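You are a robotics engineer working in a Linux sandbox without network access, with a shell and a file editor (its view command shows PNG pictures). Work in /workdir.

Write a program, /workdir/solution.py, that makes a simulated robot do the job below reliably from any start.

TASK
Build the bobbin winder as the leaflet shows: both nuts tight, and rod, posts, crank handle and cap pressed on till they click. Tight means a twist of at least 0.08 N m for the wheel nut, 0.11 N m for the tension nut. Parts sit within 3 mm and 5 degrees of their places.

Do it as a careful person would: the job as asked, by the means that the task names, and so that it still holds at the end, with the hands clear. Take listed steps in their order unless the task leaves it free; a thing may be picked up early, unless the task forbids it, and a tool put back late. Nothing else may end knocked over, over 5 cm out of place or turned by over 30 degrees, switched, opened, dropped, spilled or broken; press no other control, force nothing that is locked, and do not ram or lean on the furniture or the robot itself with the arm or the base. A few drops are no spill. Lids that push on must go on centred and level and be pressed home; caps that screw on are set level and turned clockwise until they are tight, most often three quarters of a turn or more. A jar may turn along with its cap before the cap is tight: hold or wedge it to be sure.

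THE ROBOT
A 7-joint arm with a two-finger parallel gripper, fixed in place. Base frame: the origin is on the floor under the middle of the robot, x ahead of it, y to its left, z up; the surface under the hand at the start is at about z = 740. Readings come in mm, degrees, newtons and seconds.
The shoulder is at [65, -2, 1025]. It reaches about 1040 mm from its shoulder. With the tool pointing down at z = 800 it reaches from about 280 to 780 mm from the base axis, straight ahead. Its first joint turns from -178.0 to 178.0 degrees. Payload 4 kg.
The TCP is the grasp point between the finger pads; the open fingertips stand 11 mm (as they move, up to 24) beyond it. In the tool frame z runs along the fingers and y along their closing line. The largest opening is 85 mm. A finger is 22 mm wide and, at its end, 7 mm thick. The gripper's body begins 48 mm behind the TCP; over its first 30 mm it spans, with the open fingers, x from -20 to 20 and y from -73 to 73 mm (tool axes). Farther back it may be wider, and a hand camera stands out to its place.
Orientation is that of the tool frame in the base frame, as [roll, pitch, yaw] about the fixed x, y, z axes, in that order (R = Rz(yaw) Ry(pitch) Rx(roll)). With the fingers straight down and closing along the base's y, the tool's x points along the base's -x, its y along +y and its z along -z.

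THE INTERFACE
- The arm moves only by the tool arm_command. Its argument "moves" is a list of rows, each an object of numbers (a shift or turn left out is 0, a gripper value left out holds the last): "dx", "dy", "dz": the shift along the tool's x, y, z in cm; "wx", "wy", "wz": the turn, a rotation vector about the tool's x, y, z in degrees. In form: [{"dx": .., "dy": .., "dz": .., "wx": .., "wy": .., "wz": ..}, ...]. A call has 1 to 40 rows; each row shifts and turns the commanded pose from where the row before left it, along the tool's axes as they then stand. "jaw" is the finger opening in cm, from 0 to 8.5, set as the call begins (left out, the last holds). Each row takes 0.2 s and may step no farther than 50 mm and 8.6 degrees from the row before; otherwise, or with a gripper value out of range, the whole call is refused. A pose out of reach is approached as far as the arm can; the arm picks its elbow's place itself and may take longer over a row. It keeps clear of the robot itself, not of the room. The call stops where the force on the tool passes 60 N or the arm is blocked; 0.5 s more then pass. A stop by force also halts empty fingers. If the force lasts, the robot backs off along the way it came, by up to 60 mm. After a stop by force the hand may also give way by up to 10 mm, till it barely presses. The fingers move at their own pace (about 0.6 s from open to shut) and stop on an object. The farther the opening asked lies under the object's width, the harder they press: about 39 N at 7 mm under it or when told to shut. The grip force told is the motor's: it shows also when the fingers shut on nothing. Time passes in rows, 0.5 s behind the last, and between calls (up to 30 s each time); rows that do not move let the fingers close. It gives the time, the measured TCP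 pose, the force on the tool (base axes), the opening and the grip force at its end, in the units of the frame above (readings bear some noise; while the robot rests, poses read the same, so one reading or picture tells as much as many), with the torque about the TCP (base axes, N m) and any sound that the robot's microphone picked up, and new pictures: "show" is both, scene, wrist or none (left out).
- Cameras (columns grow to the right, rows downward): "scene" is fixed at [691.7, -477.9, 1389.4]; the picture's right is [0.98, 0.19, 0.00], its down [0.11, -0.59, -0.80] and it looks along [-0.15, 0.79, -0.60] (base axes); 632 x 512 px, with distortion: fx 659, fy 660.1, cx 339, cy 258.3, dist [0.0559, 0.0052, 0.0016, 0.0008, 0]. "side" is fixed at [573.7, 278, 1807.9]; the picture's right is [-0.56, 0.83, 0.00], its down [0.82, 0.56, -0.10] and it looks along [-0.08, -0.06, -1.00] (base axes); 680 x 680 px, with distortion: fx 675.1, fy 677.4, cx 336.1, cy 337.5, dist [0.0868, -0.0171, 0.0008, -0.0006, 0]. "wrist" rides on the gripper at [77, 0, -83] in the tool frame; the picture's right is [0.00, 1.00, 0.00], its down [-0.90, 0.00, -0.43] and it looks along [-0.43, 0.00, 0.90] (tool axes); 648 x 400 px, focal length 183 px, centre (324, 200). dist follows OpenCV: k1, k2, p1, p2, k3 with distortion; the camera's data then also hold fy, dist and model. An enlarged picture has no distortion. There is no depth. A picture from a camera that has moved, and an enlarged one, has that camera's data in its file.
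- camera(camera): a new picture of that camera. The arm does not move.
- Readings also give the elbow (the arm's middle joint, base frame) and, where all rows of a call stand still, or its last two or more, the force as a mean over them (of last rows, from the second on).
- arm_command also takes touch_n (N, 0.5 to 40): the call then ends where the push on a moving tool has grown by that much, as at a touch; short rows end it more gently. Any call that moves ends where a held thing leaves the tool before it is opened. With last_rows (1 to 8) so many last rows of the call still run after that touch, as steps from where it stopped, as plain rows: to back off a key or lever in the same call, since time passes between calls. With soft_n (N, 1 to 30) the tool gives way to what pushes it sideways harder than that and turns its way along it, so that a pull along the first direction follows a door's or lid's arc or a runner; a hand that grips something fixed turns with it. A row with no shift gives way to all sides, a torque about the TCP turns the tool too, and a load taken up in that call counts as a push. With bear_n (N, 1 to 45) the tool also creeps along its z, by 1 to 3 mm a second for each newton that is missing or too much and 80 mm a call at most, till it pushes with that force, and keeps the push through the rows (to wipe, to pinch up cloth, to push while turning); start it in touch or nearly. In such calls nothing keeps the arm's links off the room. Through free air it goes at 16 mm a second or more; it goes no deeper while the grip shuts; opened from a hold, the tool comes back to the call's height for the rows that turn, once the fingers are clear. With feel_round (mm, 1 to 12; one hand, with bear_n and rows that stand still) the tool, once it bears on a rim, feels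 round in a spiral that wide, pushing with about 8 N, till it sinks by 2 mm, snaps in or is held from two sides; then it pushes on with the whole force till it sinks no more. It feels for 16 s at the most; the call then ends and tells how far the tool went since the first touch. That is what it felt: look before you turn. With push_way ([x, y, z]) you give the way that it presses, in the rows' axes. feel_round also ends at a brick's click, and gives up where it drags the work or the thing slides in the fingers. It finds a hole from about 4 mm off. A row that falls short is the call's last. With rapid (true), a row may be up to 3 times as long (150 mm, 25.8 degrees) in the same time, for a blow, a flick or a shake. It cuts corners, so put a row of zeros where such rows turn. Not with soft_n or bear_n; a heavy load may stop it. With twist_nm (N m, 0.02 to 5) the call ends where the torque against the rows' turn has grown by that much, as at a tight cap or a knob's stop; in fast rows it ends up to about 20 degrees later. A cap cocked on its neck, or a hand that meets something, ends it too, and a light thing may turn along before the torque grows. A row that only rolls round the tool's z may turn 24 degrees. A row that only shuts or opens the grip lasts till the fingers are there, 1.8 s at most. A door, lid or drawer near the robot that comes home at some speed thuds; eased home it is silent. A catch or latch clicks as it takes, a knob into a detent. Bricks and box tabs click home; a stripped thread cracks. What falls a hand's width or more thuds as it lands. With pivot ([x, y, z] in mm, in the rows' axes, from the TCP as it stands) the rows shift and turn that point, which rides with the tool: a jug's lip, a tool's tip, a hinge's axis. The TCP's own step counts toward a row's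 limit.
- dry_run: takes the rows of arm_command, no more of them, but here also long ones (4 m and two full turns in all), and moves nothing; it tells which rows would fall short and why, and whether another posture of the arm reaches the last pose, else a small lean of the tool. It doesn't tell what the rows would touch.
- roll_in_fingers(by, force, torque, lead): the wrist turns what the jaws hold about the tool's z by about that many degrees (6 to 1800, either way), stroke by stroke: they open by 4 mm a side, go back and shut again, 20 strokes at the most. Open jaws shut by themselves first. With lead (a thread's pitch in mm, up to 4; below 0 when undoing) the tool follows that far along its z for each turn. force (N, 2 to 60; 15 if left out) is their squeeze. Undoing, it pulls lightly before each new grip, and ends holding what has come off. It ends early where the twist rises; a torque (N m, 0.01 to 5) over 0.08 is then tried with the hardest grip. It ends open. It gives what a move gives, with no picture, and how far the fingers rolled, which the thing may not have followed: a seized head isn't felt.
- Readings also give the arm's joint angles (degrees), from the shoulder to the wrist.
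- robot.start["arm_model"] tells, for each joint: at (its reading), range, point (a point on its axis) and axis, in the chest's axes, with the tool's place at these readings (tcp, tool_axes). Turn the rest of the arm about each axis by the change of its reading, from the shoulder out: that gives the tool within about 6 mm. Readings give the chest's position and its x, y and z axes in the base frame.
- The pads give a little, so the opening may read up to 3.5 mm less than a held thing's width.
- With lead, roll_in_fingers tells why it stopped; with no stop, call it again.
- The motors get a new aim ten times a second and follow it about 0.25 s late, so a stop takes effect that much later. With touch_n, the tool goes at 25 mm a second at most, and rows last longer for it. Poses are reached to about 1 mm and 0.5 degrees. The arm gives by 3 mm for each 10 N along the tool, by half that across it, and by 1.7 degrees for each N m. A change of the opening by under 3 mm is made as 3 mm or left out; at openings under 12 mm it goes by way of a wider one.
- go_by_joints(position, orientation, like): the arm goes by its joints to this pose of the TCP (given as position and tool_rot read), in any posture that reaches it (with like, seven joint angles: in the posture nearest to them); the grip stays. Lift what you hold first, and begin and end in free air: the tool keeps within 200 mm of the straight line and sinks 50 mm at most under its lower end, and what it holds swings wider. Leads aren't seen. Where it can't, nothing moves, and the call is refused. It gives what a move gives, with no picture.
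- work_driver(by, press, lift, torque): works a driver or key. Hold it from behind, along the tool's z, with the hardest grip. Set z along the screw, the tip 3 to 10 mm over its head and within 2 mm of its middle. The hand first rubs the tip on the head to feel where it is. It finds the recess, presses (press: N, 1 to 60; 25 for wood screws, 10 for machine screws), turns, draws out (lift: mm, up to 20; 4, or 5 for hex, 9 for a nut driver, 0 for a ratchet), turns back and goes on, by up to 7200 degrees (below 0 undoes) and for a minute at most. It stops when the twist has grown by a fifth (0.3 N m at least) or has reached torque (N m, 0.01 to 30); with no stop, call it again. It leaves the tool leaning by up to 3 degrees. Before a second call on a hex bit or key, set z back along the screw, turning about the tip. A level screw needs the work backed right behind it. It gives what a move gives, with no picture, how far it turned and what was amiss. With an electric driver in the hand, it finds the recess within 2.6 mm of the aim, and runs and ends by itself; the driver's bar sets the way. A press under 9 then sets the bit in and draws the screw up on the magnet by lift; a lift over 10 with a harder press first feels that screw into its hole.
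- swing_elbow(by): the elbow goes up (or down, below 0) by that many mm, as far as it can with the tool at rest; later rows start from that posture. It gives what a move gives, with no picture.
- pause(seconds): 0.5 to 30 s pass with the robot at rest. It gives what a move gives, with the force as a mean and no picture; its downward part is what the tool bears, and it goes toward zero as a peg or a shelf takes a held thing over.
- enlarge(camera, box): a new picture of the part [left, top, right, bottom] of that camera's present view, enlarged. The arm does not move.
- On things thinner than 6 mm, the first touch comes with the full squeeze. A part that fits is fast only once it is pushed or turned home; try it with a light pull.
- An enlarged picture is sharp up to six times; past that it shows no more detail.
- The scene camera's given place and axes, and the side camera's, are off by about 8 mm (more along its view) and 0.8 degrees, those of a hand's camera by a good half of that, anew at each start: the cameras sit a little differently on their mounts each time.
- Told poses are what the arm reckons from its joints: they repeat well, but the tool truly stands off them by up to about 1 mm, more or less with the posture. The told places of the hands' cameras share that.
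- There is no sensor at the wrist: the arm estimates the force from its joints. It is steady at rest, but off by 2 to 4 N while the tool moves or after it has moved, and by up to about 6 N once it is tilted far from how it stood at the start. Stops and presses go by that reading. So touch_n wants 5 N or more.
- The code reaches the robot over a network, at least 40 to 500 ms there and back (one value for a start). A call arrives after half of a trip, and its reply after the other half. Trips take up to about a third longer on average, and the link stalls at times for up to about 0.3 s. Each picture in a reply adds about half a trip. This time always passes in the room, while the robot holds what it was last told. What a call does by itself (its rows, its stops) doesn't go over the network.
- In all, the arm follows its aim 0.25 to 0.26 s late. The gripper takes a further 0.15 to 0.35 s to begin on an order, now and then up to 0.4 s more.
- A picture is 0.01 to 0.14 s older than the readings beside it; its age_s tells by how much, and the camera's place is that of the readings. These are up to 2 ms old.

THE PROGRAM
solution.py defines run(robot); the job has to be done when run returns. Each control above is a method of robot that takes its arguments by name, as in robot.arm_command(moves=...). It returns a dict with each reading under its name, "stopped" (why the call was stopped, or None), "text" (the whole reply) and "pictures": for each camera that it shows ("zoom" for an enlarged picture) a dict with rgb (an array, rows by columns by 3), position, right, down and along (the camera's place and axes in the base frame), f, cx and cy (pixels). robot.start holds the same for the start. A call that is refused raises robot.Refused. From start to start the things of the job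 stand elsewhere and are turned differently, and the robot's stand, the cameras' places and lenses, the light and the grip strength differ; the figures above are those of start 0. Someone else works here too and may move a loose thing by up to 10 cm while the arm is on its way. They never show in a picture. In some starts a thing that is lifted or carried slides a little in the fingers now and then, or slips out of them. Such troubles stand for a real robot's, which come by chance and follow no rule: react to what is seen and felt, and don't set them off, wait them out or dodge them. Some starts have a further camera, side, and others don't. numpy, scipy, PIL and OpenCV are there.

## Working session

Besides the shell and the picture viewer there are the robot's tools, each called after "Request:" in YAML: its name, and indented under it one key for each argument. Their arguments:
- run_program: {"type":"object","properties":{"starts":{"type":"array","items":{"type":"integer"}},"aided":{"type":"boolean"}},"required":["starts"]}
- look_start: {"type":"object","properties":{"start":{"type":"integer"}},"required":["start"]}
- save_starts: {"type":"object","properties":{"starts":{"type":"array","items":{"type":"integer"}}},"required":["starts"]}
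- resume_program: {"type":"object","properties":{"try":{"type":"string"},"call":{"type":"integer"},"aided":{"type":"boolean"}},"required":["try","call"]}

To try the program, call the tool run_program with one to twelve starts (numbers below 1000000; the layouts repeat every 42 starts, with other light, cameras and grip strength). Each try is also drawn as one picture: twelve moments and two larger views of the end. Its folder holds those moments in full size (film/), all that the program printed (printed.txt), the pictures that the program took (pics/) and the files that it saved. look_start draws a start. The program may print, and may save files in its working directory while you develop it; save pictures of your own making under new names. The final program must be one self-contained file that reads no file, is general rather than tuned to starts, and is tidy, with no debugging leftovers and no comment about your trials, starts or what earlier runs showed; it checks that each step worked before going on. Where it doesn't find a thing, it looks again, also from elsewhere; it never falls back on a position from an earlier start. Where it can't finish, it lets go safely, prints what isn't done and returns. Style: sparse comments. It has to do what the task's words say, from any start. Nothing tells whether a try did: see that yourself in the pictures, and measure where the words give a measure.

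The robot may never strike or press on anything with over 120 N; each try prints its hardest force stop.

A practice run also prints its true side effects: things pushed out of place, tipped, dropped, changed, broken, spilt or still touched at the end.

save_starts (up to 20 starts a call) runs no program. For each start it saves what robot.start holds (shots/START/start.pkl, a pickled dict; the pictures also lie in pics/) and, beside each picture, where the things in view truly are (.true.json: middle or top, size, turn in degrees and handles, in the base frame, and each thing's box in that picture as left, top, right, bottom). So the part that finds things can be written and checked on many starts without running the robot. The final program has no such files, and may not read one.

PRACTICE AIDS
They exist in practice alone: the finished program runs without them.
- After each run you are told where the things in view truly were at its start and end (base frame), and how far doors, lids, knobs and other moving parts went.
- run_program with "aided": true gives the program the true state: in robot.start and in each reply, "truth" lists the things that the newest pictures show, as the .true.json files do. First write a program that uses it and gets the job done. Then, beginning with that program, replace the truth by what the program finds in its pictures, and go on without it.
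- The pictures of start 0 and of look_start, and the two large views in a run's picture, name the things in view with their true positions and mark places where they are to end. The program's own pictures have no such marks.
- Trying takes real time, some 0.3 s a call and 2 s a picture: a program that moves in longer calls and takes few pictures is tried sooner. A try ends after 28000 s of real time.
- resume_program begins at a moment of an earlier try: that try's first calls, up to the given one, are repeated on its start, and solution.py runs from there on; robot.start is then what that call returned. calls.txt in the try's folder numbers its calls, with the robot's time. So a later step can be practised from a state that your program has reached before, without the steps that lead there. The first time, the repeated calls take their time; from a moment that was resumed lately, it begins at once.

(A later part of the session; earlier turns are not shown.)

```bash
cd /workdir && cat src/10_geometry.py src/20_shapes.py src/30_hand.py
```

```text
"""Builds the bobbin winder of the leaflet. Lengths are in mm, angles in degrees."""
import contextlib
import functools
import itertools
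from collections import namedtuple

import cv2
import numpy as np
from scipy import ndimage
from scipy.optimize import linear_sum_assignment
from scipy.spatial.transform import Rotation

X, Y, Z = np.eye(3)
LEVEL = X + Y
norm = np.linalg.norm


class Setback(Exception):
    """A step went wrong and may be tried again."""


# ---------------------------------------------------------------- geometry

def unit(v):
    v = np.asarray(v, float)
    return v / (norm(v, axis=-1, keepdims=True) + 1e-12)


def angle(a, b):
    return np.degrees(np.arccos(np.clip((unit(a) * unit(b)).sum(-1), -1, 1)))


def wrap(degrees):
    return (degrees + 180) % 360 - 180


def bearing(v):
    return np.degrees(np.arctan2(v[1], v[0]))


def turn(axis, degrees):
    spin = np.radians(degrees)[..., None] * unit(axis)
    return cv2.Rodrigues(spin)[0] if spin.ndim == 1 else Rotation.from_rotvec(spin).as_matrix()


def swing(a, b):
    """The least rotation that takes direction a to direction b."""
    return turn(np.cross(a, b) + 1e-9 * X, angle(a, b))


def frame(place=(0, 0, 0), rotation=np.eye(3)):
    pose = np.zeros(np.broadcast_shapes(np.shape(place)[:-1], rotation.shape[:-2]) + (4, 4))
    pose[..., :3, :3], pose[..., :3, 3], pose[..., 3, 3] = rotation, place, 1
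    return pose


def inv(pose):
    return frame(-pose[:3, :3].T @ pose[:3, 3], pose[:3, :3].T)


def carry(pose, points):
    return np.asarray(points) @ pose[:3, :3].T + pose[:3, 3]


def shifted(pose, by):
    return frame(by) @ pose


def twist(x):
    return frame(x[:3], Rotation.from_rotvec(np.radians(x[3:6])).as_matrix())


def about(point, rotation):
    return frame(point - rotation @ point, rotation)


def grid(*axes):
    return np.stack(np.meshgrid(*axes, indexing="ij"), -1).reshape(-1, len(axes)).astype(float)


def span(reach, step):
    return np.arange(-round(reach / step), round(reach / step) + 1) * step


def level_shifts(reach, step):
    return grid(span(reach, step), span(reach, step), [0])


def yawed(pose, yaws):
    return [about(pose[:3, 3], turn(Z, yaw)) @ pose for yaw in yaws]


HALF_TURN = frame(rotation=turn(Z, 180))


class Solid:
    """A box, or a cylinder along its z."""

    def __init__(self, pose, half, is_round=False):
        self.pose, self.half, self.is_round = pose, np.asarray(half, float), is_round
        self.back = inv(pose)

    def distance(self, points):
        x, y, z = np.abs(carry(self.back, points)).T
        if self.is_round:
            x, y = np.hypot(x, y), y - 1e3
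        x, y, z = x - self.half[0], y - self.half[1], z - self.half[2]
        outside = np.sqrt(np.maximum(x, 0) ** 2 + np.maximum(y, 0) ** 2 + np.maximum(z, 0) ** 2)
        return outside + np.minimum(np.maximum(np.maximum(x, y), z), 0)

    def hides(self, eye, points, grow=0.0):
        start, half = carry(self.back, eye)[:, None], self.half[:, None] + grow
        way = self.back[:3, :3] @ (points - eye).T + 1e-9
        a, b = (-half - start) / way, (half - start) / way
        enter, leave = np.minimum(a, b).max(0), np.maximum(a, b).min(0)
        if self.is_round:
            square = way[0] ** 2 + way[1] ** 2
            middle = -(way[0] * start[0] + way[1] * start[1]) / square
            outside = start[0] ** 2 + start[1] ** 2 - half[0] ** 2
            root = np.sqrt(np.maximum(middle ** 2 - outside / square, 0))
            enter, leave = np.maximum(enter, middle - root), np.minimum(leave, middle + root)
        return (enter < leave) & (enter < 1) & (leave > 0)


def clearance(solids, points, enough=np.inf):
    """How far points lie from the nearest solid; below 0 inside one."""
    return functools.reduce(np.minimum, (s.distance(points) for s in solids), np.full(len(points), enough))


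def hidden(solids, eye, points):
    mask = np.zeros(len(points), bool)
    for solid in solids:
        mask |= solid.hides(eye, points)
    return mask
# ---------------------------------------------------------------- the kit

def circle(radius, z, count):
    a = np.arange(count) * 2 * np.pi / count
    return (np.column_stack([radius * np.cos(a), radius * np.sin(a), np.full(count, z)]),
            np.column_stack([-np.sin(a), np.cos(a), np.zeros(count)]))


def stroke(a, b, step):
    count = max(1, round(norm(b - a) / step))
    points = a + (np.arange(count)[:, None] + 0.5) / count * (b - a)
    return points, np.tile(unit(b - a), (count, 1)), np.full(count, norm(b - a) / count)


def joined(pieces):
    return tuple(np.concatenate(column) for column in zip(*pieces))


class Shape:
    """Gives its outline as points, tangents and lengths, and its bulk as solids."""
    extras = ()

    def edges(self, eye, step):
        pieces = [self.own_edges(eye, step)]
        for shape, offset in self.extras:
            points, tangents, lengths = shape.edges(eye - offset, min(step, 1.0))
            pieces.append((points + offset, tangents, lengths))
        return joined(pieces)

    def solids(self, pose):
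        return self.own_solids(pose) + [
            solid for shape, offset in self.extras for solid in shape.solids(pose @ frame(offset))]


class Turned(Shape):
    """A body of revolution; its profile of (radius, height) runs out, up and in again."""
    CELL = 0.1

    def __init__(self, name, profile, bulk=None, grip=None, tint=None, either_way=False,
                 lying=90, waist=(0, 0), marks=(), extras=()):
        self.name, self.tint, self.either_way, self.lying = name, tint, either_way, lying
        self.waist, self.marks, self.extras = waist, marks, extras
        self.profile = np.array(profile, float)
        self.radius, self.height = self.profile.max(0)
        self.bulk = bulk or [(self.radius, 0, self.height)]
        self.grip = grip or self.bulk[0]
        self.reach = np.hypot(self.radius, self.height / 2)
        along = np.roll(self.profile, -1, 0) - self.profile
        self.normals = unit(along[:, ::-1] * [1, -1])
        cells = np.round(self.profile / self.CELL).astype(np.int32) + [0, 5]
        section = np.zeros(cells.max(0)[::-1] + 5, np.uint8)
        self.section = cv2.erode(cv2.fillPoly(section, [cells], 1), np.ones((5, 5))) > 0

    def own_solids(self, pose):
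        return [Solid(pose @ frame(Z * (low + high) / 2), (r, r, (high - low) / 2), True)
                for r, low, high in self.bulk]

    def covered(self, eye, points):
        steps = np.cumsum(np.linspace(0.5, max(0.8, self.reach / 12), 40))
        probes = points[:, None] + unit(eye - points)[:, None] * steps[:, None]
        rows = np.clip(probes[..., 2] / self.CELL + 5.5, 0, len(self.section) - 1)
        columns = np.minimum(np.hypot(probes[..., 0], probes[..., 1]) / self.CELL + 0.5,
                             self.section.shape[1] - 1)
        return self.section[rows.astype(int), columns.astype(int)].any(1)

    def own_edges(self, eye, step):
        points, tangents, lengths = self.outline(round(angle(eye, Z) / 2), round(8 * np.log(norm(eye))), step)
        spin = turn(Z, bearing(eye)).T
        return points @ spin, tangents @ spin, lengths

    @functools.lru_cache(maxsize=3000)
    def outline(self, slant, distance, step):
        eye = np.exp(distance / 8) * turn(Y, 2 * slant)[:, 2]
        off, pieces = abs(eye[0]) + 1e-6, []
        creases = zip(self.profile, np.roll(self.normals, 1, 0), self.normals)
        for (r, z), before, after in [*creases, *((mark, (1, 0), (1, 0.6)) for mark in self.marks)]:
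            if r < 1:
                continue
            count = max(12, round(2 * np.pi * r / step))
            points, tangents = circle(r, z, count)
            out = points[:, :2] @ eye[:2] / r - r
            a, b = (n[0] * out + n[1] * (eye[2] - z) > 0 for n in (before, after))
            crowded = (norm(self.profile - (r, z), axis=1) < 1.5).sum() > 1
            inside = (angle(before, after) > 28) * (0.3 if crowded else 0.6)
            weight = np.where(a & b, inside, a | b) * 2 * np.pi * r / count
            pieces.append((points[weight > 0], tangents[weight > 0], weight[weight > 0]))
        for low, high, n in zip(self.profile, np.roll(self.profile, -1, 0), self.normals):
            cosine = (low[0] - n[1] * (eye[2] - low[1]) / n[0]) / off if n[0] > 0.3 else 2
            if abs(cosine) < 1 and norm(high - low) > 1.5:
                for a in (-np.arccos(cosine), np.arccos(cosine)):
                    ends = [np.array([r * np.cos(a), r * np.sin(a), z]) for r, z in (low, high)]
                    pieces.append(stroke(*ends, step))
        points, tangents, lengths = joined(pieces)
        seen = ~self.covered(eye, points)
        return [np.float32(column[seen]) for column in (points, tangents, lengths)]

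    @functools.lru_cache(maxsize=None)
    def skin(self, step):
        """Points over the sides and ends of the bulk."""
        rings = [(r, z) for r, low, high in self.bulk
                 for z in np.linspace(low, high, 2 + int((high - low) / step))]
        rings += [(s, z) for r, low, high in self.bulk for z in (low, high)
                  for s in np.arange(r - step, 0, -step)]
        return np.vstack([circle(r, z, max(4, round(2 * np.pi * r / step)))[0] for r, z in rings])

    def lowest(self, rise):
        """Height of the lowest point over the origin, when the axis has this upward part."""
        return (self.profile @ [-np.sqrt(max(0, 1 - rise ** 2)), rise]).min()

    def resting(self, spot, tilt, yaw=0.0):
        """The pose with the axis tilted so far from upright and the middle over a spot."""
        rotation = turn(Z, yaw) @ turn(Y, tilt)
        return frame(spot - LEVEL * rotation[:, 2] * self.height / 2 - Z * self.lowest(rotation[2, 2]),
                     rotation)


class Slab(Shape):
    """A plate whose origin is the middle of its top."""

    def __init__(self, name, half, thickness, holes=(), extras=()):
        self.name, self.half, self.thickness = name, np.array(half, float), thickness
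        self.holes, self.extras = holes, extras
        self.corners = np.array([[-1, -1, 0], [1, -1, 0], [1, 1, 0], [-1, 1, 0]]) * [*self.half, 0]

    def own_solids(self, pose):
        return [Solid(pose @ frame(-Z * self.thickness / 2), (*self.half, self.thickness / 2))]

    def own_edges(self, eye, step):
        pieces = []
        for a, b in zip(self.corners, np.roll(self.corners, -1, 0)):
            slant = unit(a + b) @ unit(eye - (a + b) / 2)
            # A side face seen as a sliver blurs with the edge above it.
            if not 0 < slant < 0.12:
                points, tangents, lengths = stroke(a, b, 3 * step)
                pieces.append((points, tangents, lengths / 3))
        for x, y, r in self.holes:
            points, tangents = circle(r, 0, 24)
            pieces.append((points + [x, y, 0], tangents, np.full(24, r / 4)))
        return joined(pieces)


def ring(outer, bore, height, bevel=0.8):
    top = height - bevel
    return [(bore, bevel), (bore + bevel, 0), (outer - bevel, 0), (outer, bevel),
            (outer, top), (outer - bevel, height), (bore + bevel, height), (bore, top)]


def pin(radius, height, bevel=1.0):
    return Turned("pin", [(0, 0), (radius, 0), (radius, height - bevel),
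                          (radius - bevel, height), (0, height)])


STEEL = "grey, or yellow or green where it mirrors"
CRANK = np.array([39.0, 0, 12])
CRANK_PIN = pin(3.5, 14)
COLLAR = Turned("brass collar", ring(10.5, 5.3, 10), tint="yellow", either_way=True)
WHEEL = Turned("drive wheel", [(5.25, 0), (49, 0), (50, 1), (50, 11), (49, 12), (27, 12), (24, 6.4),
                               (14.1, 6.4), (14.1, 25), (13.1, 26), (5.25, 26)],
               bulk=[(50, 0, 12), (14, 12, 26)], grip=(14, 12, 25), tint="red",
               extras=[(CRANK_PIN, CRANK)])
SPINDLE = Turned("tyred spindle", [(5.25, 0), (9, 0), (10.6, 0.8), (11.5, 3), (11.5, 9), (10.6, 11.2),
                                   (9, 12), (9, 35), (8, 36), (2.8, 36), (2.8, 47), (1.8, 48), (0, 48),
                                   (0, 24), (5.25, 24)],
                 bulk=[(11.5, 0, 12), (9, 12, 36), (2.8, 36, 48)], grip=(9, 12, 35), tint=STEEL,
                 lying=95.5)
HANDLE = Turned("crank handle", [(3.7, 0.8), (4.5, 0), (7, 0), (8, 1), (8, 29.6), (5.6, 32), (0, 32),
                                 (0, 16), (3.7, 16)], grip=(8, 1, 30), tint="yellow")
WHEEL_NUT = Turned("wheel nut", ring(13, 3.3, 13), tint="grey", either_way=True)
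DISC = Turned("tension disc", [(3.3, 0), (12.5, 1.5), (12.5, 3.3), (3.3, 4.8)],
              grip=(12.5, 1.5, 3.3), tint=STEEL, either_way=True)
SPRING = Turned("tension spring", [(5.5, 0), (6.8, 0), (6.8, 16), (5.5, 16)], tint=STEEL,
                either_way=True, marks=[(6.8, z) for z in (2.7, 5.3, 8, 10.7, 13.3)])
TENSION_NUT = Turned("tension nut", ring(11, 3.3, 13), tint="yellow", either_way=True)
RED_POST = Turned("red post", [(0, 0), (4, 0), (5, 1), (5, 12), (8, 12), (8, 68), (6, 70), (0, 70)],
                  bulk=[(5, 0, 12), (8, 12, 70)], grip=(8, 12, 68), tint="red")
GUIDE = Turned("white post", [(0, 0), (2.2, 0), (3, 0.8), (3, 12), (7, 12), (7, 34), (3.6, 37), (7, 40),
                              (7, 46.3), (5.2, 48), (0, 48)],
               bulk=[(3, 0, 12), (7, 12, 48)], grip=(7, 12, 46), waist=(34, 40), tint="grey")
ROD = Turned("spool rod", [(0, 0), (3, 0), (4, 1), (4, 12), (8, 12), (8, 18), (3.2, 18), (3.2, 95),
                           (2.2, 96), (0, 96)],
             bulk=[(4, 0, 12), (8, 12, 18), (3.2, 18, 96)], grip=(3.2, 18, 95), tint=STEEL,
             lying=93.6)
SEAT = Turned("spool seat", ring(22, 3.6, 9), tint="grey", either_way=True)
SPOOL = Turned("large spool", [(3.6, 0.8), (4.4, 0), (19.2, 0), (20, 0.8), (20, 3), (19, 3), (19, 55),
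                               (20, 55), (20, 57.2), (19.2, 58), (4.4, 58), (3.6, 57.2)],
               tint="yellow and grey", either_way=True)
CAP = Turned("cap", [(3.4, 0.8), (4.2, 0), (11.4, 0), (12, 0.6), (12, 12), (11.6, 13.3), (10.6, 14.4),
                     (9, 15), (0, 16), (0, 11), (3.4, 11)], grip=(12, 0.5, 12.5), tint="blue")
BOBBIN = Turned("metal bobbin", [(3, 0), (12.7, 0), (12.7, 1), (4.5, 1), (4.5, 10), (12.7, 10),
                                 (12.7, 11), (3, 11)], grip=(12.7, 10, 11), tint="blue", either_way=True)

AXLE_AT, SPINDLE_AT, STUD_AT = np.array([[92.0, 8, 0], [30.3, 8, 0], [-62, -42, 0]])
ROD_AT, GUIDE_AT, RED_POST_AT = np.array([[-108.0, 36, 0], [-122, -42, 0], [-4, -26, 0]])
PEGS_AT = np.array([[-50.0, 46, 0], [-8, 50, 0]])
AXLE = Turned("axle", [(0, 0), (5, 0), (5, 36.5), (4, 37.5), (3, 37.5), (3, 47.5), (2, 48.5), (0, 48.5)],
              bulk=[(5, 0, 37.5), (3, 37.5, 48.5)])
STUD = Turned("stud", [(0, 0), (7, 0), (7, 6.5), (6, 7.5), (3, 7.5), (3, 45.6), (2, 46.6), (0, 46.6)],
              bulk=[(7, 0, 7.5), (3, 7.5, 46.6)])
SPINDLE_PIN, PEG = pin(5, 29.6, 1.5), pin(2.8, 12)
BASE = Slab("winder base", (150, 70), 22,
            holes=[(*ROD_AT[:2], 4.3), (*GUIDE_AT[:2], 3.25), (*RED_POST_AT[:2], 5.25)],
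            extras=[(AXLE, AXLE_AT), (SPINDLE_PIN, SPINDLE_AT), (STUD, STUD_AT),
                    (PEG, PEGS_AT[0]), (PEG, PEGS_AT[1])])
RACK_SLOTS = [(DISC, (0, -116, 8)), (DISC, (58, -116, 8)),
              (ROD, (-58, 116, -12)), (RED_POST, (58, 116, -12))]
RACK = Slab("rack", (85, 145), 16, holes=[(0, 116, 3.3)],
            extras=[(pin(6, 8, 0.1), np.array([x, -116.0, 0])) for x in (0, 58)])
LEAFLET, LEAFLET_SLOPE = Slab("leaflet", (210, 148.5), 220), 60
TABLE, TABLE_HEIGHT = Slab("table", (420, 294.5), 30), 740.0

KIT = [COLLAR, COLLAR, WHEEL, SPINDLE, HANDLE, WHEEL_NUT, DISC, DISC, SPRING, TENSION_NUT,
       RED_POST, GUIDE, ROD, SEAT, SPOOL, CAP, BOBBIN, BOBBIN, BOBBIN]


class Thing:
    def __init__(self, shape, pose):
        self.shape, self.pose = shape, pose

    @property
    def place(self):
        return self.pose[:3, 3]

    @property
    def axis(self):
        return self.pose[:3, 2]

    @property
    def middle(self):
        return self.place + self.axis * self.shape.height / 2

    @property
    def lies(self):
        return bool(abs(self.axis[2]) < 0.5)

    @property
    def top(self):
        return self.place[2] - self.shape.lowest(-self.axis[2])

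    def solids(self):
        return self.shape.solids(self.pose)

    def reversed(self):
        return Thing(self.shape, self.pose @ about(Z * self.shape.height / 2, turn(X, 180)))

    def swung(self, reach, step):
        """Its pose, and if it lies also turned about its middle by up to the reach."""
        return [about(self.middle, turn(Z, yaw)) @ self.pose for yaw in span(reach * self.lies, step)]

    def inset(self, points):
        """How far points lie within a slab's outline."""
        return (self.shape.half - np.abs(carry(inv(self.pose), points)[..., :2])).min(-1)
# ---------------------------------------------------------------- the hand's shape

LENS = frame((77, -0.4, -82.55), turn(Y, -25.487) @ turn(Z, 90))
WIDE_OPEN = 85.0
PAD_HALF, PAD_LENGTH = 11.0, 37.0


def tip_reach(opening):
    """How far the fingertips stand beyond the TCP."""
    return np.interp(opening, [0, 12, 25, 40, 60, 85], [24.2, 24.5, 24.0, 22.4, 18.9, 11.1])


def hand_boxes(opening):
    """Lower and upper corners of the hand's boxes in the tool frame; the first four are fingers."""
    h, tip = opening / 2, tip_reach(opening)
    paired = [((-11, h, tip - 38), (11, h + 7, tip)),
              ((-9, h + 7, tip - 45), (9, h + 13.5, tip - 5)),
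              ((-14, h + 1, tip - 60), (14, h + 31, tip - 39)),
              ((-20, max(h - 14, h / 2 + 2), -92), (20, max(64, h + 31), tip - 56))]
    boxes = []
    for (x0, y0, z0), (x1, y1, z1) in paired:
        boxes += [((x0, y0, z0), (x1, y1, z1)), ((x0, -y1, z0), (x1, -y0, z1))]
    boxes += [((-20, -42, -100), (20, 42, -48)), ((-53, -17, -116), (-30, 17, -81)),
              ((60, -22, -114), (95, 22, -82)), ((30, -42, -162), (75, 42, -135)),
              ((-38, -38, -200), (38, 38, -98)), ((-46, -46, -360), (46, 46, -200))]
    return np.array(boxes, float)


def hand_solids(pose, opening):
    """The part of the hand that its camera sees."""
    return [Solid(pose @ frame((low + high) / 2), (high - low) / 2 + 0.6)
            for low, high in hand_boxes(opening)[:9]]


@functools.lru_cache(maxsize=None)
def hand_skin(opening):
    """For each box of the hand, points over it and the extra room that it wants."""
    pieces = []
    for k, (low, high) in enumerate(hand_boxes(opening)):
        step, extra = (4, 0) if k < 4 else (9, 3) if k < 11 else (20, 10)
        box = grid(*(np.linspace(a, b, 2 + int((b - a) / step)) for a, b in zip(low, high)))
        pieces.append((box[(np.isclose(box, low) | np.isclose(box, high)).any(1)], extra))
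    return pieces


class Body:
    """What moves with the tool: the hand at some opening and the thing that it holds."""

    def __init__(self, opening, held=None):
        self.pieces = list(hand_skin(round(2 * opening) / 2))
        if held:
            self.pieces.append((carry(held.pose, held.shape.skin(6)), 0))
        self.centres = np.array([points.mean(0) for points, _ in self.pieces])
        self.radii = np.array([norm(points - points.mean(0), axis=1).max() + extra
                               for points, extra in self.pieces])

    def lowest(self, pose):
        return min(carry(pose, points)[:, 2].min() for points, _ in self.pieces)

    def gap(self, poses, solids, enough):
        """The least distance to the solids over these poses, told up to enough."""
        poses = np.reshape(poses, (-1, 4, 4))
        turns, places = np.swapaxes(poses[:, :3, :3], 1, 2), poses[:, None, :3, 3]
        centres = (self.centres @ turns + places).reshape(-1, 3)
        for solid in solids:
            near = solid.distance(centres).reshape(len(poses), -1) < self.radii + enough
            for k in np.flatnonzero(near.any(0)):
                points, extra = self.pieces[k]
                points = (points @ turns[near[:, k]] + places[near[:, k]]).reshape(-1, 3)
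                enough = min(enough, solid.distance(points).min() - extra)
                if enough < 0:
                    return enough
        return enough
```

```bash
cd /workdir && cat src/40_vision.py src/60_room.py src/62_finder.py
```

```text
# ---------------------------------------------------------------- pictures

CHANCE = 0.17  # share of an outline that clutter may bear out


class View:
    """A picture with the pose of its camera and the solids that stand in its way."""

    def __init__(self, rgb, pose, focal, centre, blinds=(), source=None):
        self.rgb, self.pose, self.focal, self.centre = rgb, pose, focal, np.asarray(centre, float)
        self.size, self.blinds, self.source = np.array(rgb.shape[1::-1]), list(blinds), source

    @property
    def eye(self):
        return self.pose[:3, 3]

    def tone(self):
        return cv2.GaussianBlur(16 * np.sqrt(self.rgb.astype(np.float32) + 12), (0, 0), 0.7)

    def grain(self):
        """Edge direction as (cos 2a, sin 2a), faded where the edge drowns in noise."""
        gx, gy = (cv2.Sobel(self.tone, cv2.CV_32F, *order) / 8 for order in ((1, 0), (0, 1)))
        xx, yy, xy = (cv2.GaussianBlur((a * b).sum(2), (0, 0), 0.8)
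                      for a, b in ((gx, gx), (gy, gy), (gx, gy)))
        power = xx + yy
        floor = 3 * np.median(power[::3, ::3]) + 4 + 0.5 * cv2.GaussianBlur(power, (0, 0), 2.5)
        return np.dstack([xx - yy, 2 * xy]) / (power + floor)[..., None]

    def pixels(self, local):
        return self.centre + self.focal * local[..., :2] / np.maximum(local[..., 2:], 1)

    def project(self, points):
        return self.pixels(carry(inv(self.pose), points))

    def within(self, pixels, margin=2):
        return ((pixels > margin) & (pixels < self.size - 1 - margin)).all(-1)

    def shows(self, points, solids=()):
        whole = self.source or self
        return whole.within(whole.project(points)) & ~hidden([*self.blinds, *solids], self.eye, points)

    def patch(self, point, radius, scale, solids=()):
        """The view turned to face a point, at so many pixels to the mm there."""
        way = carry(inv(self.pose), point)
        rotation, focal, half = swing(Z, way), scale * norm(way), int(radius * scale)
        fine = 2 if focal * way[2] < 0.6 * self.focal * norm(way) else 1
        size = (2 * half + 1) * fine
        old = np.array([[self.focal, 0, self.centre[0]], [0, self.focal, self.centre[1]], [0, 0, 1]])
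        new = np.array([[1, 0, (1 - size) / 2], [0, 1, (1 - size) / 2], [0, 0, focal * fine]])
        rgb = cv2.warpPerspective(self.rgb, old @ rotation @ new, (size, size),
                                  flags=cv2.WARP_INVERSE_MAP | cv2.INTER_CUBIC,
                                  borderMode=cv2.BORDER_REPLICATE)
        rgb = cv2.resize(rgb, (2 * half + 1,) * 2, interpolation=cv2.INTER_AREA)
        blinds = [s for s in (*self.blinds, *solids) if s.hides(self.eye, point[None], radius)[0]]
        return View(rgb, self.pose @ frame(rotation=rotation), focal, (half, half), blinds, self)

    def shrunk(self, times):
        rgb = cv2.resize(self.rgb, None, fx=1 / times, fy=1 / times, interpolation=cv2.INTER_AREA)
        return View(rgb, self.pose, self.focal / times, (self.centre + 0.5) / times - 0.5, self.blinds)


class Panorama(View):
    """A large view, kept packed to save memory."""

    @property
    def rgb(self):
        return unpacked(self.packed)

    @rgb.setter
    def rgb(self, rgb):
        self.packed = cv2.imencode(".jpg", rgb, [cv2.IMWRITE_JPEG_QUALITY, 97])[1].tobytes()


@functools.lru_cache(maxsize=1)
def unpacked(packed):
    return cv2.imdecode(np.frombuffer(packed, np.uint8), cv2.IMREAD_COLOR)


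def patches(views, point, radius, scales, solids):
    """For each scale, the views' patches round a point."""
    return list(zip(*([view.patch(point, radius, scale, solids) for scale in scales] for view in views)))


def sample(image, pixels):
    pixels = pixels.astype(np.float32)
    return cv2.remap(image, pixels[..., 0], pixels[..., 1], cv2.INTER_LINEAR,
                     borderMode=cv2.BORDER_REPLICATE)


class Trace:
    """The edges of a shape as one view should show them."""

    def __init__(self, shape, pose, view, solids=(), step=1.0):
        points, tangents, lengths = shape.edges(carry(inv(pose), view.eye), step)
        seen = view.shows(carry(pose, points), solids)
        self.view, self.points, self.lengths = view, points[seen], lengths[seen]
        self.pixels = view.project(carry(pose, self.points))
        along = view.project(carry(pose, self.points + 0.1 * tangents[seen])) - self.pixels
        self.across = unit(along)[:, ::-1] * [1, -1]

    def support(self, shifts=np.zeros((1, 1, 2))):
        """Length of outline that the picture bears out, for each shift in pixels."""
        if not len(self.points):
            return np.zeros(len(shifts))
        x, y = self.across.T
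        wanted = np.column_stack([x * x - y * y, 2 * x * y]) * self.lengths[:, None]
        pixels, shifts = self.pixels.astype(np.float32), shifts.astype(np.float32)
        found = cv2.remap(self.view.grain, pixels[:, 0] + shifts[..., 0], pixels[:, 1] + shifts[..., 1],
                          cv2.INTER_LINEAR)
        return found.reshape(len(shifts), -1) @ wanted.ravel().astype(np.float32)

    def offsets(self, reach):
        """Distance across the outline to the best edge in the picture, and that edge's weight."""
        steps = np.arange(-int(reach) - 2, int(reach) + 3)
        line = self.pixels[:, None] + steps[:, None] * self.across[:, None]
        along = self.across[:, None, ::-1] * [1, -1]
        tones = sum(sample(self.view.tone, line + a * along) for a in (-1.5, 0, 1.5)) / 3
        slope = norm(tones[:, 2:] - tones[:, :-2], axis=2) / 2
        mid, steps = slope[:, 1:-1], steps[2:-2]
        peak = (mid >= slope[:, :-2]) & (mid > slope[:, 2:])
        best = (peak * mid / (mid + 8) * np.exp(-0.85 * (steps / reach) ** 2)).argmax(1)
        rows = np.arange(len(best))
        a, b, c = (slope[rows, best + k] for k in range(3))
        offset = steps[best] + np.clip(0.5 * (a - c) / np.minimum(a - 2 * b + c, -1e-6), -0.5, 0.5)
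        return offset, peak[rows, best] * b * b / (b * b + 25) * self.lengths


def fit_edges(shape, views, placing, spread, reaches, solids=(), mounting=None):
    """Finds x so that the shape at placing(x) lies on the pictures' edges; spread is x's prior."""
    spread = np.asarray(spread, float)
    x = np.zeros(len(spread))
    told, prior = [view.pose for view in views], np.diag(1 / spread ** 2)
    mounting = mounting or (lambda x: np.eye(4))
    for reach in reaches:
        rows = []
        nudged = [(placing(x + d), mounting(x + d)) for d in 0.01 * np.eye(len(x))]
        for view, camera in zip(views, told):
            trace = Trace(shape, placing(x), view, solids)
            if len(trace.points) > 3:
                moved = [view.pixels(carry(inv(camera @ mount) @ pose, trace.points))
                         for pose, mount in nudged]
                slopes = ((moved - trace.pixels) * trace.across).sum(2).T / 0.01
                rows.append((slopes, *trace.offsets(reach)))
        if not rows:
            break
        slopes, offsets, weights = joined(rows)
        step = np.zeros(len(x))
        for scale in (0.7, 0.7, 0.4, 0.3, 0.3, 0.3):
            robust = weights / (1 + ((offsets - slopes @ step) / (scale * reach)) ** 2) ** 2
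            step = np.linalg.solve(slopes.T * robust @ slopes + prior,
                                   slopes.T * robust @ offsets - prior @ x)
        x += step
        for view, camera in zip(views, told):
            view.pose = camera @ mounting(x)
    return x


def agreement(shape, pose, views, solids=()):
    """Share of the outline in view that the pictures bear out."""
    traces = [Trace(shape, pose, view, solids) for view in views]
    return sum(t.support()[0] for t in traces) / (sum(t.lengths.sum() for t in traces) + 5)


def slid(pose):
    """Placing by a shift and a turn about the vertical."""
    return lambda x: frame(pose[:3, 3] + x[:3], turn(Z, x[3]) @ pose[:3, :3])


def best_shift(shape, pose, views, shifts, solids=(), step=1.0, exact=False):
    """Of these shifts, the one that the pictures bear out best: support, length in view, shift."""
    total, length = np.zeros(len(shifts)), 0.0
    for view in views:
        trace = Trace(shape, pose, view, solids, step)
        if len(trace.points):
            points = carry(pose, trace.points if exact else trace.points.mean(0, keepdims=True))
            total += np.concatenate([
                trace.support(view.project(points + some[:, None]) - view.project(points))
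                for some in np.array_split(shifts, 1 + len(shifts) // 2000)])
            length += trace.lengths.sum()
    return total.max(), length, shifts[total.argmax()]


def ranked_poses(shape, poses, views, shifts, **options):
    tries = [(*best_shift(shape, pose, views, shifts, **options), pose) for pose in poses]
    tries.sort(key=lambda t: CHANCE * t[1] - t[0])
    return [shifted(pose, shift) for _, _, shift, pose in tries]


def best_pose(shape, poses, views, shifts, **options):
    return ranked_poses(shape, poses, views, shifts, **options)[0]


def fitted(shape, pose, views, spread, solids=()):
    """The pose, shifted and turned about the vertical on to the pictures' edges."""
    return slid(pose)(fit_edges(shape, views, slid(pose), spread, [4, 3, 2, 2], solids))
# ---------------------------------------------------------------- the table and what is on it

class Room:
    def __init__(self):
        self.table = self.base = self.rack = self.leaflet = self.white = None
        self.loose, self.built = [], []

    def solids(self, *but):
        things = [self.table, self.base, self.rack, self.leaflet, *self.built, *self.loose]
        solids = [solid for thing in things if thing and thing not in but for solid in thing.solids()]
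        if self.table and self.table not in but:
            wall = self.table.pose @ frame((0, TABLE.half[1] + 210, 400))
            solids.append(Solid(wall, (900, 200, 600)))
        return solids

    def buries(self, thing, but):
        return (clearance(self.solids(but), carry(thing.pose, thing.shape.skin(6))) < -2).mean() > 0.2

    def screens(self, *but):
        return [slab.solids()[0] for slab in (self.base, self.rack, self.leaflet) if slab not in but]

    def fit_slab(self, slab, poses, views):
        """The best fit from these rough poses, with a liking for the first."""
        solids = self.screens(slab) + [solid for thing in self.built for solid in thing.solids()]
        poses = [best_pose(slab.shape, yawed(pose, span(2.5, 0.5)), views, level_shifts(16, 2),
                           solids=solids, step=3, exact=True) for pose in poses]
        poses = [fitted(slab.shape, pose, views, [3, 3, 0.01, 1], solids) for pose in poses]
        return max(poses, key=lambda p: agreement(slab.shape, p, views, solids) + 0.05 * (p is poses[0]))

    def fit_furniture(self, views):
        rough = rough_layout(views, self.table)
        for old, new in ((self.base, rough.base), (self.rack, rough.rack)):
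            if old.pose[:3, 0] @ new.pose[:3, 0] < 0:
                new.pose = new.pose @ HALF_TURN
        self.leaflet.pose = self.fit_slab(self.leaflet, [rough.leaflet.pose], views)
        pose = self.fit_slab(self.base, [self.base.pose, rough.base.pose], views)
        if np.abs(carry(pose - self.base.pose, BASE.corners)).max() > 1.3:
            self.move_base(pose)
        self.rack.pose = self.fit_slab(self.rack, [self.rack.pose, rough.rack.pose], views)
        self.table.pose = self.fit_slab(self.table, [self.table.pose], views)
        ground = self.ground(20)
        self.white = np.median(colours_at(views, ground[ground[..., 2] == self.table.place[2]]), axis=0)

    def floor(self, points):
        """Height of the surface under points."""
        return np.select([self.base.inset(points) > 0, self.rack.inset(points) > 0],
                         [self.base.place[2], self.rack.place[2]], self.table.place[2])

    def ground(self, step):
        """An array of points on the surfaces, over the whole table."""
        x, y = (span(half, step) for half in TABLE.half)
        points = carry(self.table.pose, grid(x, y, [0]))
        points[:, 2] = self.floor(points)
        return points.reshape(len(x), len(y), 3)

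    def part(self, shape):
        return next((thing for thing in self.built if thing.shape is shape), None)

    def turn_wheel(self, by):
        change = about(self.part(WHEEL).place, turn(Z, by))
        for thing in filter(None, map(self.part, (WHEEL, HANDLE))):
            thing.pose = change @ thing.pose

    def move_base(self, pose):
        change = pose @ inv(self.base.pose)
        for thing in (self.base, *self.built):
            thing.pose = change @ thing.pose


def plan_view(view, points, solids=()):
    """Colours at a square array of points, and where the view shows them."""
    few = points[::3, ::3]
    seen = view.shows(few.reshape(-1, 3), solids).reshape(few.shape[:2])
    seen = ndimage.binary_erosion(seen, np.ones((3, 3)), border_value=1).repeat(3, 0).repeat(3, 1)
    return sample(view.rgb, view.project(points)), seen[:len(points), :points.shape[1]]


def find_slab(shape, views, centre, reach, hue=None, cell=3.0):
    """The level pose near the centre, and at its height, whose outline the views bear out best."""
    steps = span(reach, cell)
    size, mid = len(steps), len(steps) // 2
    points = centre + np.dstack([*np.meshgrid(steps, steps), np.zeros((size, size))])
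    layers, count = 0, 0.3
    for view in views:
        rgb, seen = plan_view(view, points)
        tint = np.log(rgb + 12.0) @ (hue or (0, 0, 0))
        tint = np.clip(tint - np.median(tint[seen & (rgb.sum(2) > np.percentile(rgb.sum(2), 70))]), 0, 0.3)
        layers = layers + np.dstack([View(rgb, None, 1, (0, 0)).grain, tint]) * seen[..., None]
        count = count + seen[..., None]
    layers = cv2.GaussianBlur((layers / count).astype(np.float32), (0, 0), 1.0)
    a, b = np.round(shape.half / cell).astype(int)
    found = []
    for yaw in np.arange(0, 180, np.degrees(1.5 / max(a, b))):
        turned = cv2.warpAffine(layers, cv2.getRotationMatrix2D((mid, mid), yaw, 1), (size, size))
        grain = turned[..., :2] @ turn(Z, 2 * yaw)[:2, 0].astype(np.float32)
        ends, sides = cv2.blur(grain, (1, 2 * b + 1))[b:-b], -cv2.blur(grain, (2 * a + 1, 1))[:, a:-a]
        score = (ends[:, :-2 * a] + ends[:, 2 * a:] + sides[:-2 * b] + sides[2 * b:]
                 + 3 * cv2.blur(turned[..., 2], (2 * a + 1, 2 * b + 1))[b:-b, a:-a])
        row, column = np.unravel_index(score.argmax(), score.shape)
        found.append((score.max(), yaw, steps[column + a], steps[row + b]))
    _, yaw, x, y = max(found)
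    return Thing(shape, frame(centre, turn(Z, yaw)) @ frame((x, y, 0)))


def find_leaflet(table, views):
    """The leaflet stands on the table's far half and leans back."""
    pose = table.pose @ frame(1.5 * Z, turn(X, LEAFLET_SLOPE)) @ frame((0, LEAFLET.half[1], 0))
    shifts = grid(span(160, 4), np.arange(40, 150, 4), [0]) @ table.pose[:3, :3].T
    return Thing(LEAFLET, best_pose(LEAFLET, yawed(pose, span(10, 2)), views, shifts, step=5, exact=True))


def rough_layout(views, table):
    room = Room()
    room.table = table
    if table.pose[:3, 1] @ table.place < 0:
        table.pose = table.pose @ HALF_TURN
    room.base = find_slab(BASE, views, table.place + BASE.thickness * Z, 520, hue=(-1, 1, 0))
    room.rack = find_slab(RACK, views, table.place + RACK.thickness * Z, 520, hue=(1, 0, -1))
    room.leaflet = find_leaflet(table, views)
    return room
# ---------------------------------------------------------------- finding the parts

CELL = 2.0
LIKELY, SURE = 0.26, 0.33  # agreements from which a part counts as seen
TINTS = {"bare": (0, 0), "grey": (-0.03, 0.13), "yellow": (0.2, -0.5), "red": (0.75, -0.35),
         "blue": (-0.35, 0.6), "green": (-0.42, 0.17)}  # redness and blueness beside the table's


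def colours(rgb):
    """Redness, blueness and lightness, as logarithms."""
    return np.log(rgb + np.float32(10)) @ np.float32([[1, -0.5, 0.3], [-1, -0.5, 0.4], [0, 1, 0.3]])


def oddness(room, views, ground):
    """How unlike the bare surface each ground point looks from most sides; over 1 is telling."""
    levels, layers = ground[..., 2], []
    for view in views:
        seen = view.shows(ground.reshape(-1, 3) + 0.3 * Z, room.screens()).reshape(levels.shape)
        colour = colours(sample(view.rgb, view.project(ground))) / np.float32([0.05, 0.05, 0.4])
        odd = np.full(levels.shape, np.nan, np.float32)
        for level in np.unique(levels):
            here = ndimage.binary_erosion(seen & (levels == level))
            if here.sum() < 500:
                continue
            plain = np.median(colour[here], axis=0)
            for tolerance in (6, 3, 1.5):
                weight = here / (1 + (norm(colour - plain, axis=2) / tolerance) ** 4)
                sums = np.dstack([colour * weight[..., None], weight])
                sums = cv2.blur(cv2.blur(sums, (31, 31)), (31, 31))
                plain = (sums[..., :3] + 0.02 * plain) / (sums[..., 3:] + 0.02)
            miss = norm(colour - plain, axis=2)[here]
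            odd[here] = miss / (0.9 + 1.8 * np.median(miss))
        layers.append(odd)
    layers = np.sort(layers, axis=0)
    middle = np.maximum(np.isfinite(layers).sum(0) - 1, 0) // 2
    return np.nan_to_num(np.take_along_axis(layers, middle[None], 0)[0])


def blobs(room, views):
    """Groups of ground points where something may lie."""
    ground = room.ground(CELL)
    odd = oddness(room, views, ground) > 1
    odd = ndimage.binary_opening(ndimage.binary_closing(odd, iterations=2) | odd, np.ones((3, 3)))
    odd, groups = ndimage.binary_dilation(odd), []
    for level in np.unique(ground[..., 2]):
        labels, count = ndimage.label(odd & (ground[..., 2] == level))
        groups += [ground[labels == k + 1] for k in range(count)]
    return groups


def colours_at(views, points):
    return np.vstack([colours(sample(view.rgb, view.project(points)[None])[0])[view.shows(points)]
                      for view in views])


def tint_share(shape, found):
    """Share of these colours, told beside the table's, that suit the shape."""
    nearest = norm(found[:, None, :2] - list(TINTS.values()), axis=2).argmin(1)
    suits = [name in shape.tint or 0.3 * (name == "bare" and shape.tint is STEEL) for name in TINTS]
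    return np.array(suits)[nearest].sum() / (len(found) + 1)


def mouth_evidence(shape, pose, views):
    """Above 0 where the open end looks dark in its middle and the shut end does not."""
    total = 0.0
    for (z, sign), view in itertools.product(((0, 1), (shape.height, -1)), views):
        rings = [carry(pose, circle(r, z, 12)[0]) for r in (1.5, 4.6)]
        facing = -sign * pose[:3, 2] @ unit(view.eye - rings[0][0])
        if facing > 0.25 and view.shows(np.vstack(rings)).all():
            inner, outer = (np.median(colours_at([view], ring)[:, 2]) for ring in rings)
            total += sign * facing * np.clip((outer - inner) / 0.22 - 1, -1, 2)
    return total


class Guess(Thing):
    """A thing with the evidence for it."""

    def __init__(self, shape, pose, views, white=None):
        super().__init__(shape, pose)
        traces = [Trace(shape, pose, view) for view in views]
        play = grid([0, -1, 1], [0, -1, 1])[:, None]
        support = sum((t.support(0.002 * t.view.focal * play) * (1 - 0.08 * norm(play[:, 0], axis=1))).max()
                      for t in traces)
        length = sum(t.lengths.sum() for t in traces) * (0.7 if shape is SPRING else 1)
        if white is not None:
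            found = colours_at(views, carry(pose, shape.skin(4) * [0.8, 0.8, 1])) - white
            support *= np.interp(tint_share(shape, found), [0.1, 0.45], [0.4, 1])
        self.agreement, self.score = support / (length + 20), (support - CHANCE * length) / len(views)
        if shape in (HANDLE, CAP):
            self.score += 15 * mouth_evidence(shape, pose, views) / len(views)

    def unless_beaten(self, other):
        return other if other and other.agreement > max(SURE, 1.25 * self.agreement) else self


def likeliest(guesses):
    return max(filter(None, guesses), key=lambda guess: guess.score, default=None)


def refined(shape, pose, views, white=None, leeway=0.3):
    if shape is WHEEL:
        pose = max(pose @ frame(rotation=turn(Z, span(180, 1.5))),
                   key=lambda p: sum(Trace(CRANK_PIN, p @ frame(CRANK), v).support()[0] for v in views))
    return Guess(shape, fitted(shape, pose, views, [2, 2, leeway, 5]), views, white)


def guess(shape, spots, coarse, fine, white):
    """The likeliest pose of a part that rests on one of these spots."""
    centre = spots.mean(0)
    yaws = np.arange(0, 180, min(15, 200 / shape.reach))
    stances = [(0, [0]), (shape.lying, yaws), (180, [0]), (shape.lying, yaws + 180)]
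    poses = [best_pose(shape, [shape.resting(centre, tilt, yaw) for yaw in yaws], coarse,
                       spots - centre, step=2.5)
             for tilt, yaws in stances[:2 if shape.either_way else 4]]
    best = likeliest(refined(shape, pose, fine, white) for pose in poses)
    pose = best_pose(shape, best.swung(4, 2), fine, level_shifts(4, 1))
    return likeliest([best, refined(shape, pose, fine, white)])


def tilted(thing, views):
    """A thing's pose refined with its tilt and height set free."""
    def placing(x):
        return frame(thing.middle) @ twist(x) @ shifted(thing.pose, -thing.middle)

    x = fit_edges(thing.shape, views, placing, [3, 3, 3, 6, 6, 6], [8, 6, 4, 3, 2])
    return refined(thing.shape, placing(x), views)


def guess_askew(room, shape, centre, reach, views, but=None):
    """The likeliest pose of a part that may lean or lie on other things near the centre."""
    cell, solids = round(np.clip(shape.reach / 12, 1.8, 3.5), 1), room.solids(room.table, but)
    coarse, medium, fine = patches(views, centre, reach + shape.reach + 25, (1.8 / cell, 2, 3.5), solids)
    poses = [shape.resting(centre * LEVEL + Z * height, tilt, yaw)
             for height in np.arange(room.table.place[2] + cell, centre[2] + 10, 3 * cell)
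             for tilt in range(0, 97 if shape.either_way else 181, 12)
             for yaw in np.linspace(0, 360, 1 + int(30 * np.sin(np.radians(tilt))), endpoint=False)]
    shifts = grid(span(reach, cell), span(reach, cell), span(cell, cell))
    rough = [Thing(shape, pose) for pose in ranked_poses(shape, poses, coarse, shifts, step=1.5 * cell)[:8]]
    guesses = [end for thing in rough for end in (thing, thing.reversed())]
    for some, count in ((medium, 8), (fine, 1)):
        guesses = sorted((tilted(g, some) for g in guesses), key=lambda g: -g.score)
        guesses = [g for g in guesses if not room.buries(g, but)][:count]
    return likeliest(guesses)


def nearest_views(room, views, points):
    views = [view for view in views if view.shows(points, room.screens()).mean() > 0.7]
    return sorted(views, key=lambda view: norm(view.eye - points.mean(0)))[:4]


def racked_parts(room, views, wanted):
    """The parts in the rack's own places; the rack is turned to suit them."""
    options = []
    for rack in (room.rack.pose, room.rack.pose @ HALF_TURN):
        found = []
        for shape, slot in RACK_SLOTS:
            thing = Thing(shape, rack @ frame(slot))
            near = [view.patch(thing.middle, shape.reach + 10, 2.2, room.screens())
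                    for view in nearest_views(room, views, thing.middle[None])]
            vacant = all(norm(other.place - thing.place) > 12 for other in room.loose)
            if near and vacant and [g.shape for g in found].count(shape) < wanted.count(shape):
                pose = best_pose(shape, [thing.pose], near, level_shifts(3, 1))
                part = refined(shape, pose, near, room.white)
                found += [part] * int(part.agreement > LIKELY)
        options.append((rack, found))
    room.rack.pose, found = max(options, key=lambda option: sum(g.score for g in option[1]))
    return found


def unexplained(spots, solids):
    return spots[clearance(solids, spots + 6 * Z) > 5.5]


def find_parts(room, views, groups, wanted, white=None):
    """Of the wanted shapes, those on these groups of spots, where the room holds nothing yet."""
    known, sites = room.solids(room.table), []
    for spots in sorted(groups, key=len, reverse=True):
        while True:
            spots = unexplained(spots, known)
            near = len(spots) >= 20 and nearest_views(room, views, spots + 8 * Z)
            if not near:
                break
            centre = spots.mean(0) + 8 * Z
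            radius = norm(spots - centre, axis=1).max() + 45
            coarse, fine = patches(near, centre, radius, (1, 2.2), known)
            tints = colours_at(fine, spots + 4 * Z) - room.white
            site = {}
            for shape in sorted(dict.fromkeys(wanted), key=lambda shape: -shape.radius):
                if white is None or tint_share(shape, tints) * len(spots) > (shape.radius / CELL) ** 2 / 2:
                    site[shape] = guess(shape, spots, coarse, fine, white)
                    if shape.radius > 15 and site[shape].agreement > 0.45:
                        break
            best = likeliest(site.values())
            if not best or best.agreement < LIKELY:
                break
            sites.append({shape: g for shape, g in site.items()
                          if g.agreement > LIKELY and norm((g.middle - best.middle)[:2]) < 12})
            known += best.solids()
    scores = np.array([[site[shape].score if shape in site else 0 for site in sites] for shape in wanted])
    return [sites[k][wanted[i]] for i, k in zip(*linear_sum_assignment(-scores)) if scores[i, k] > 0]
```

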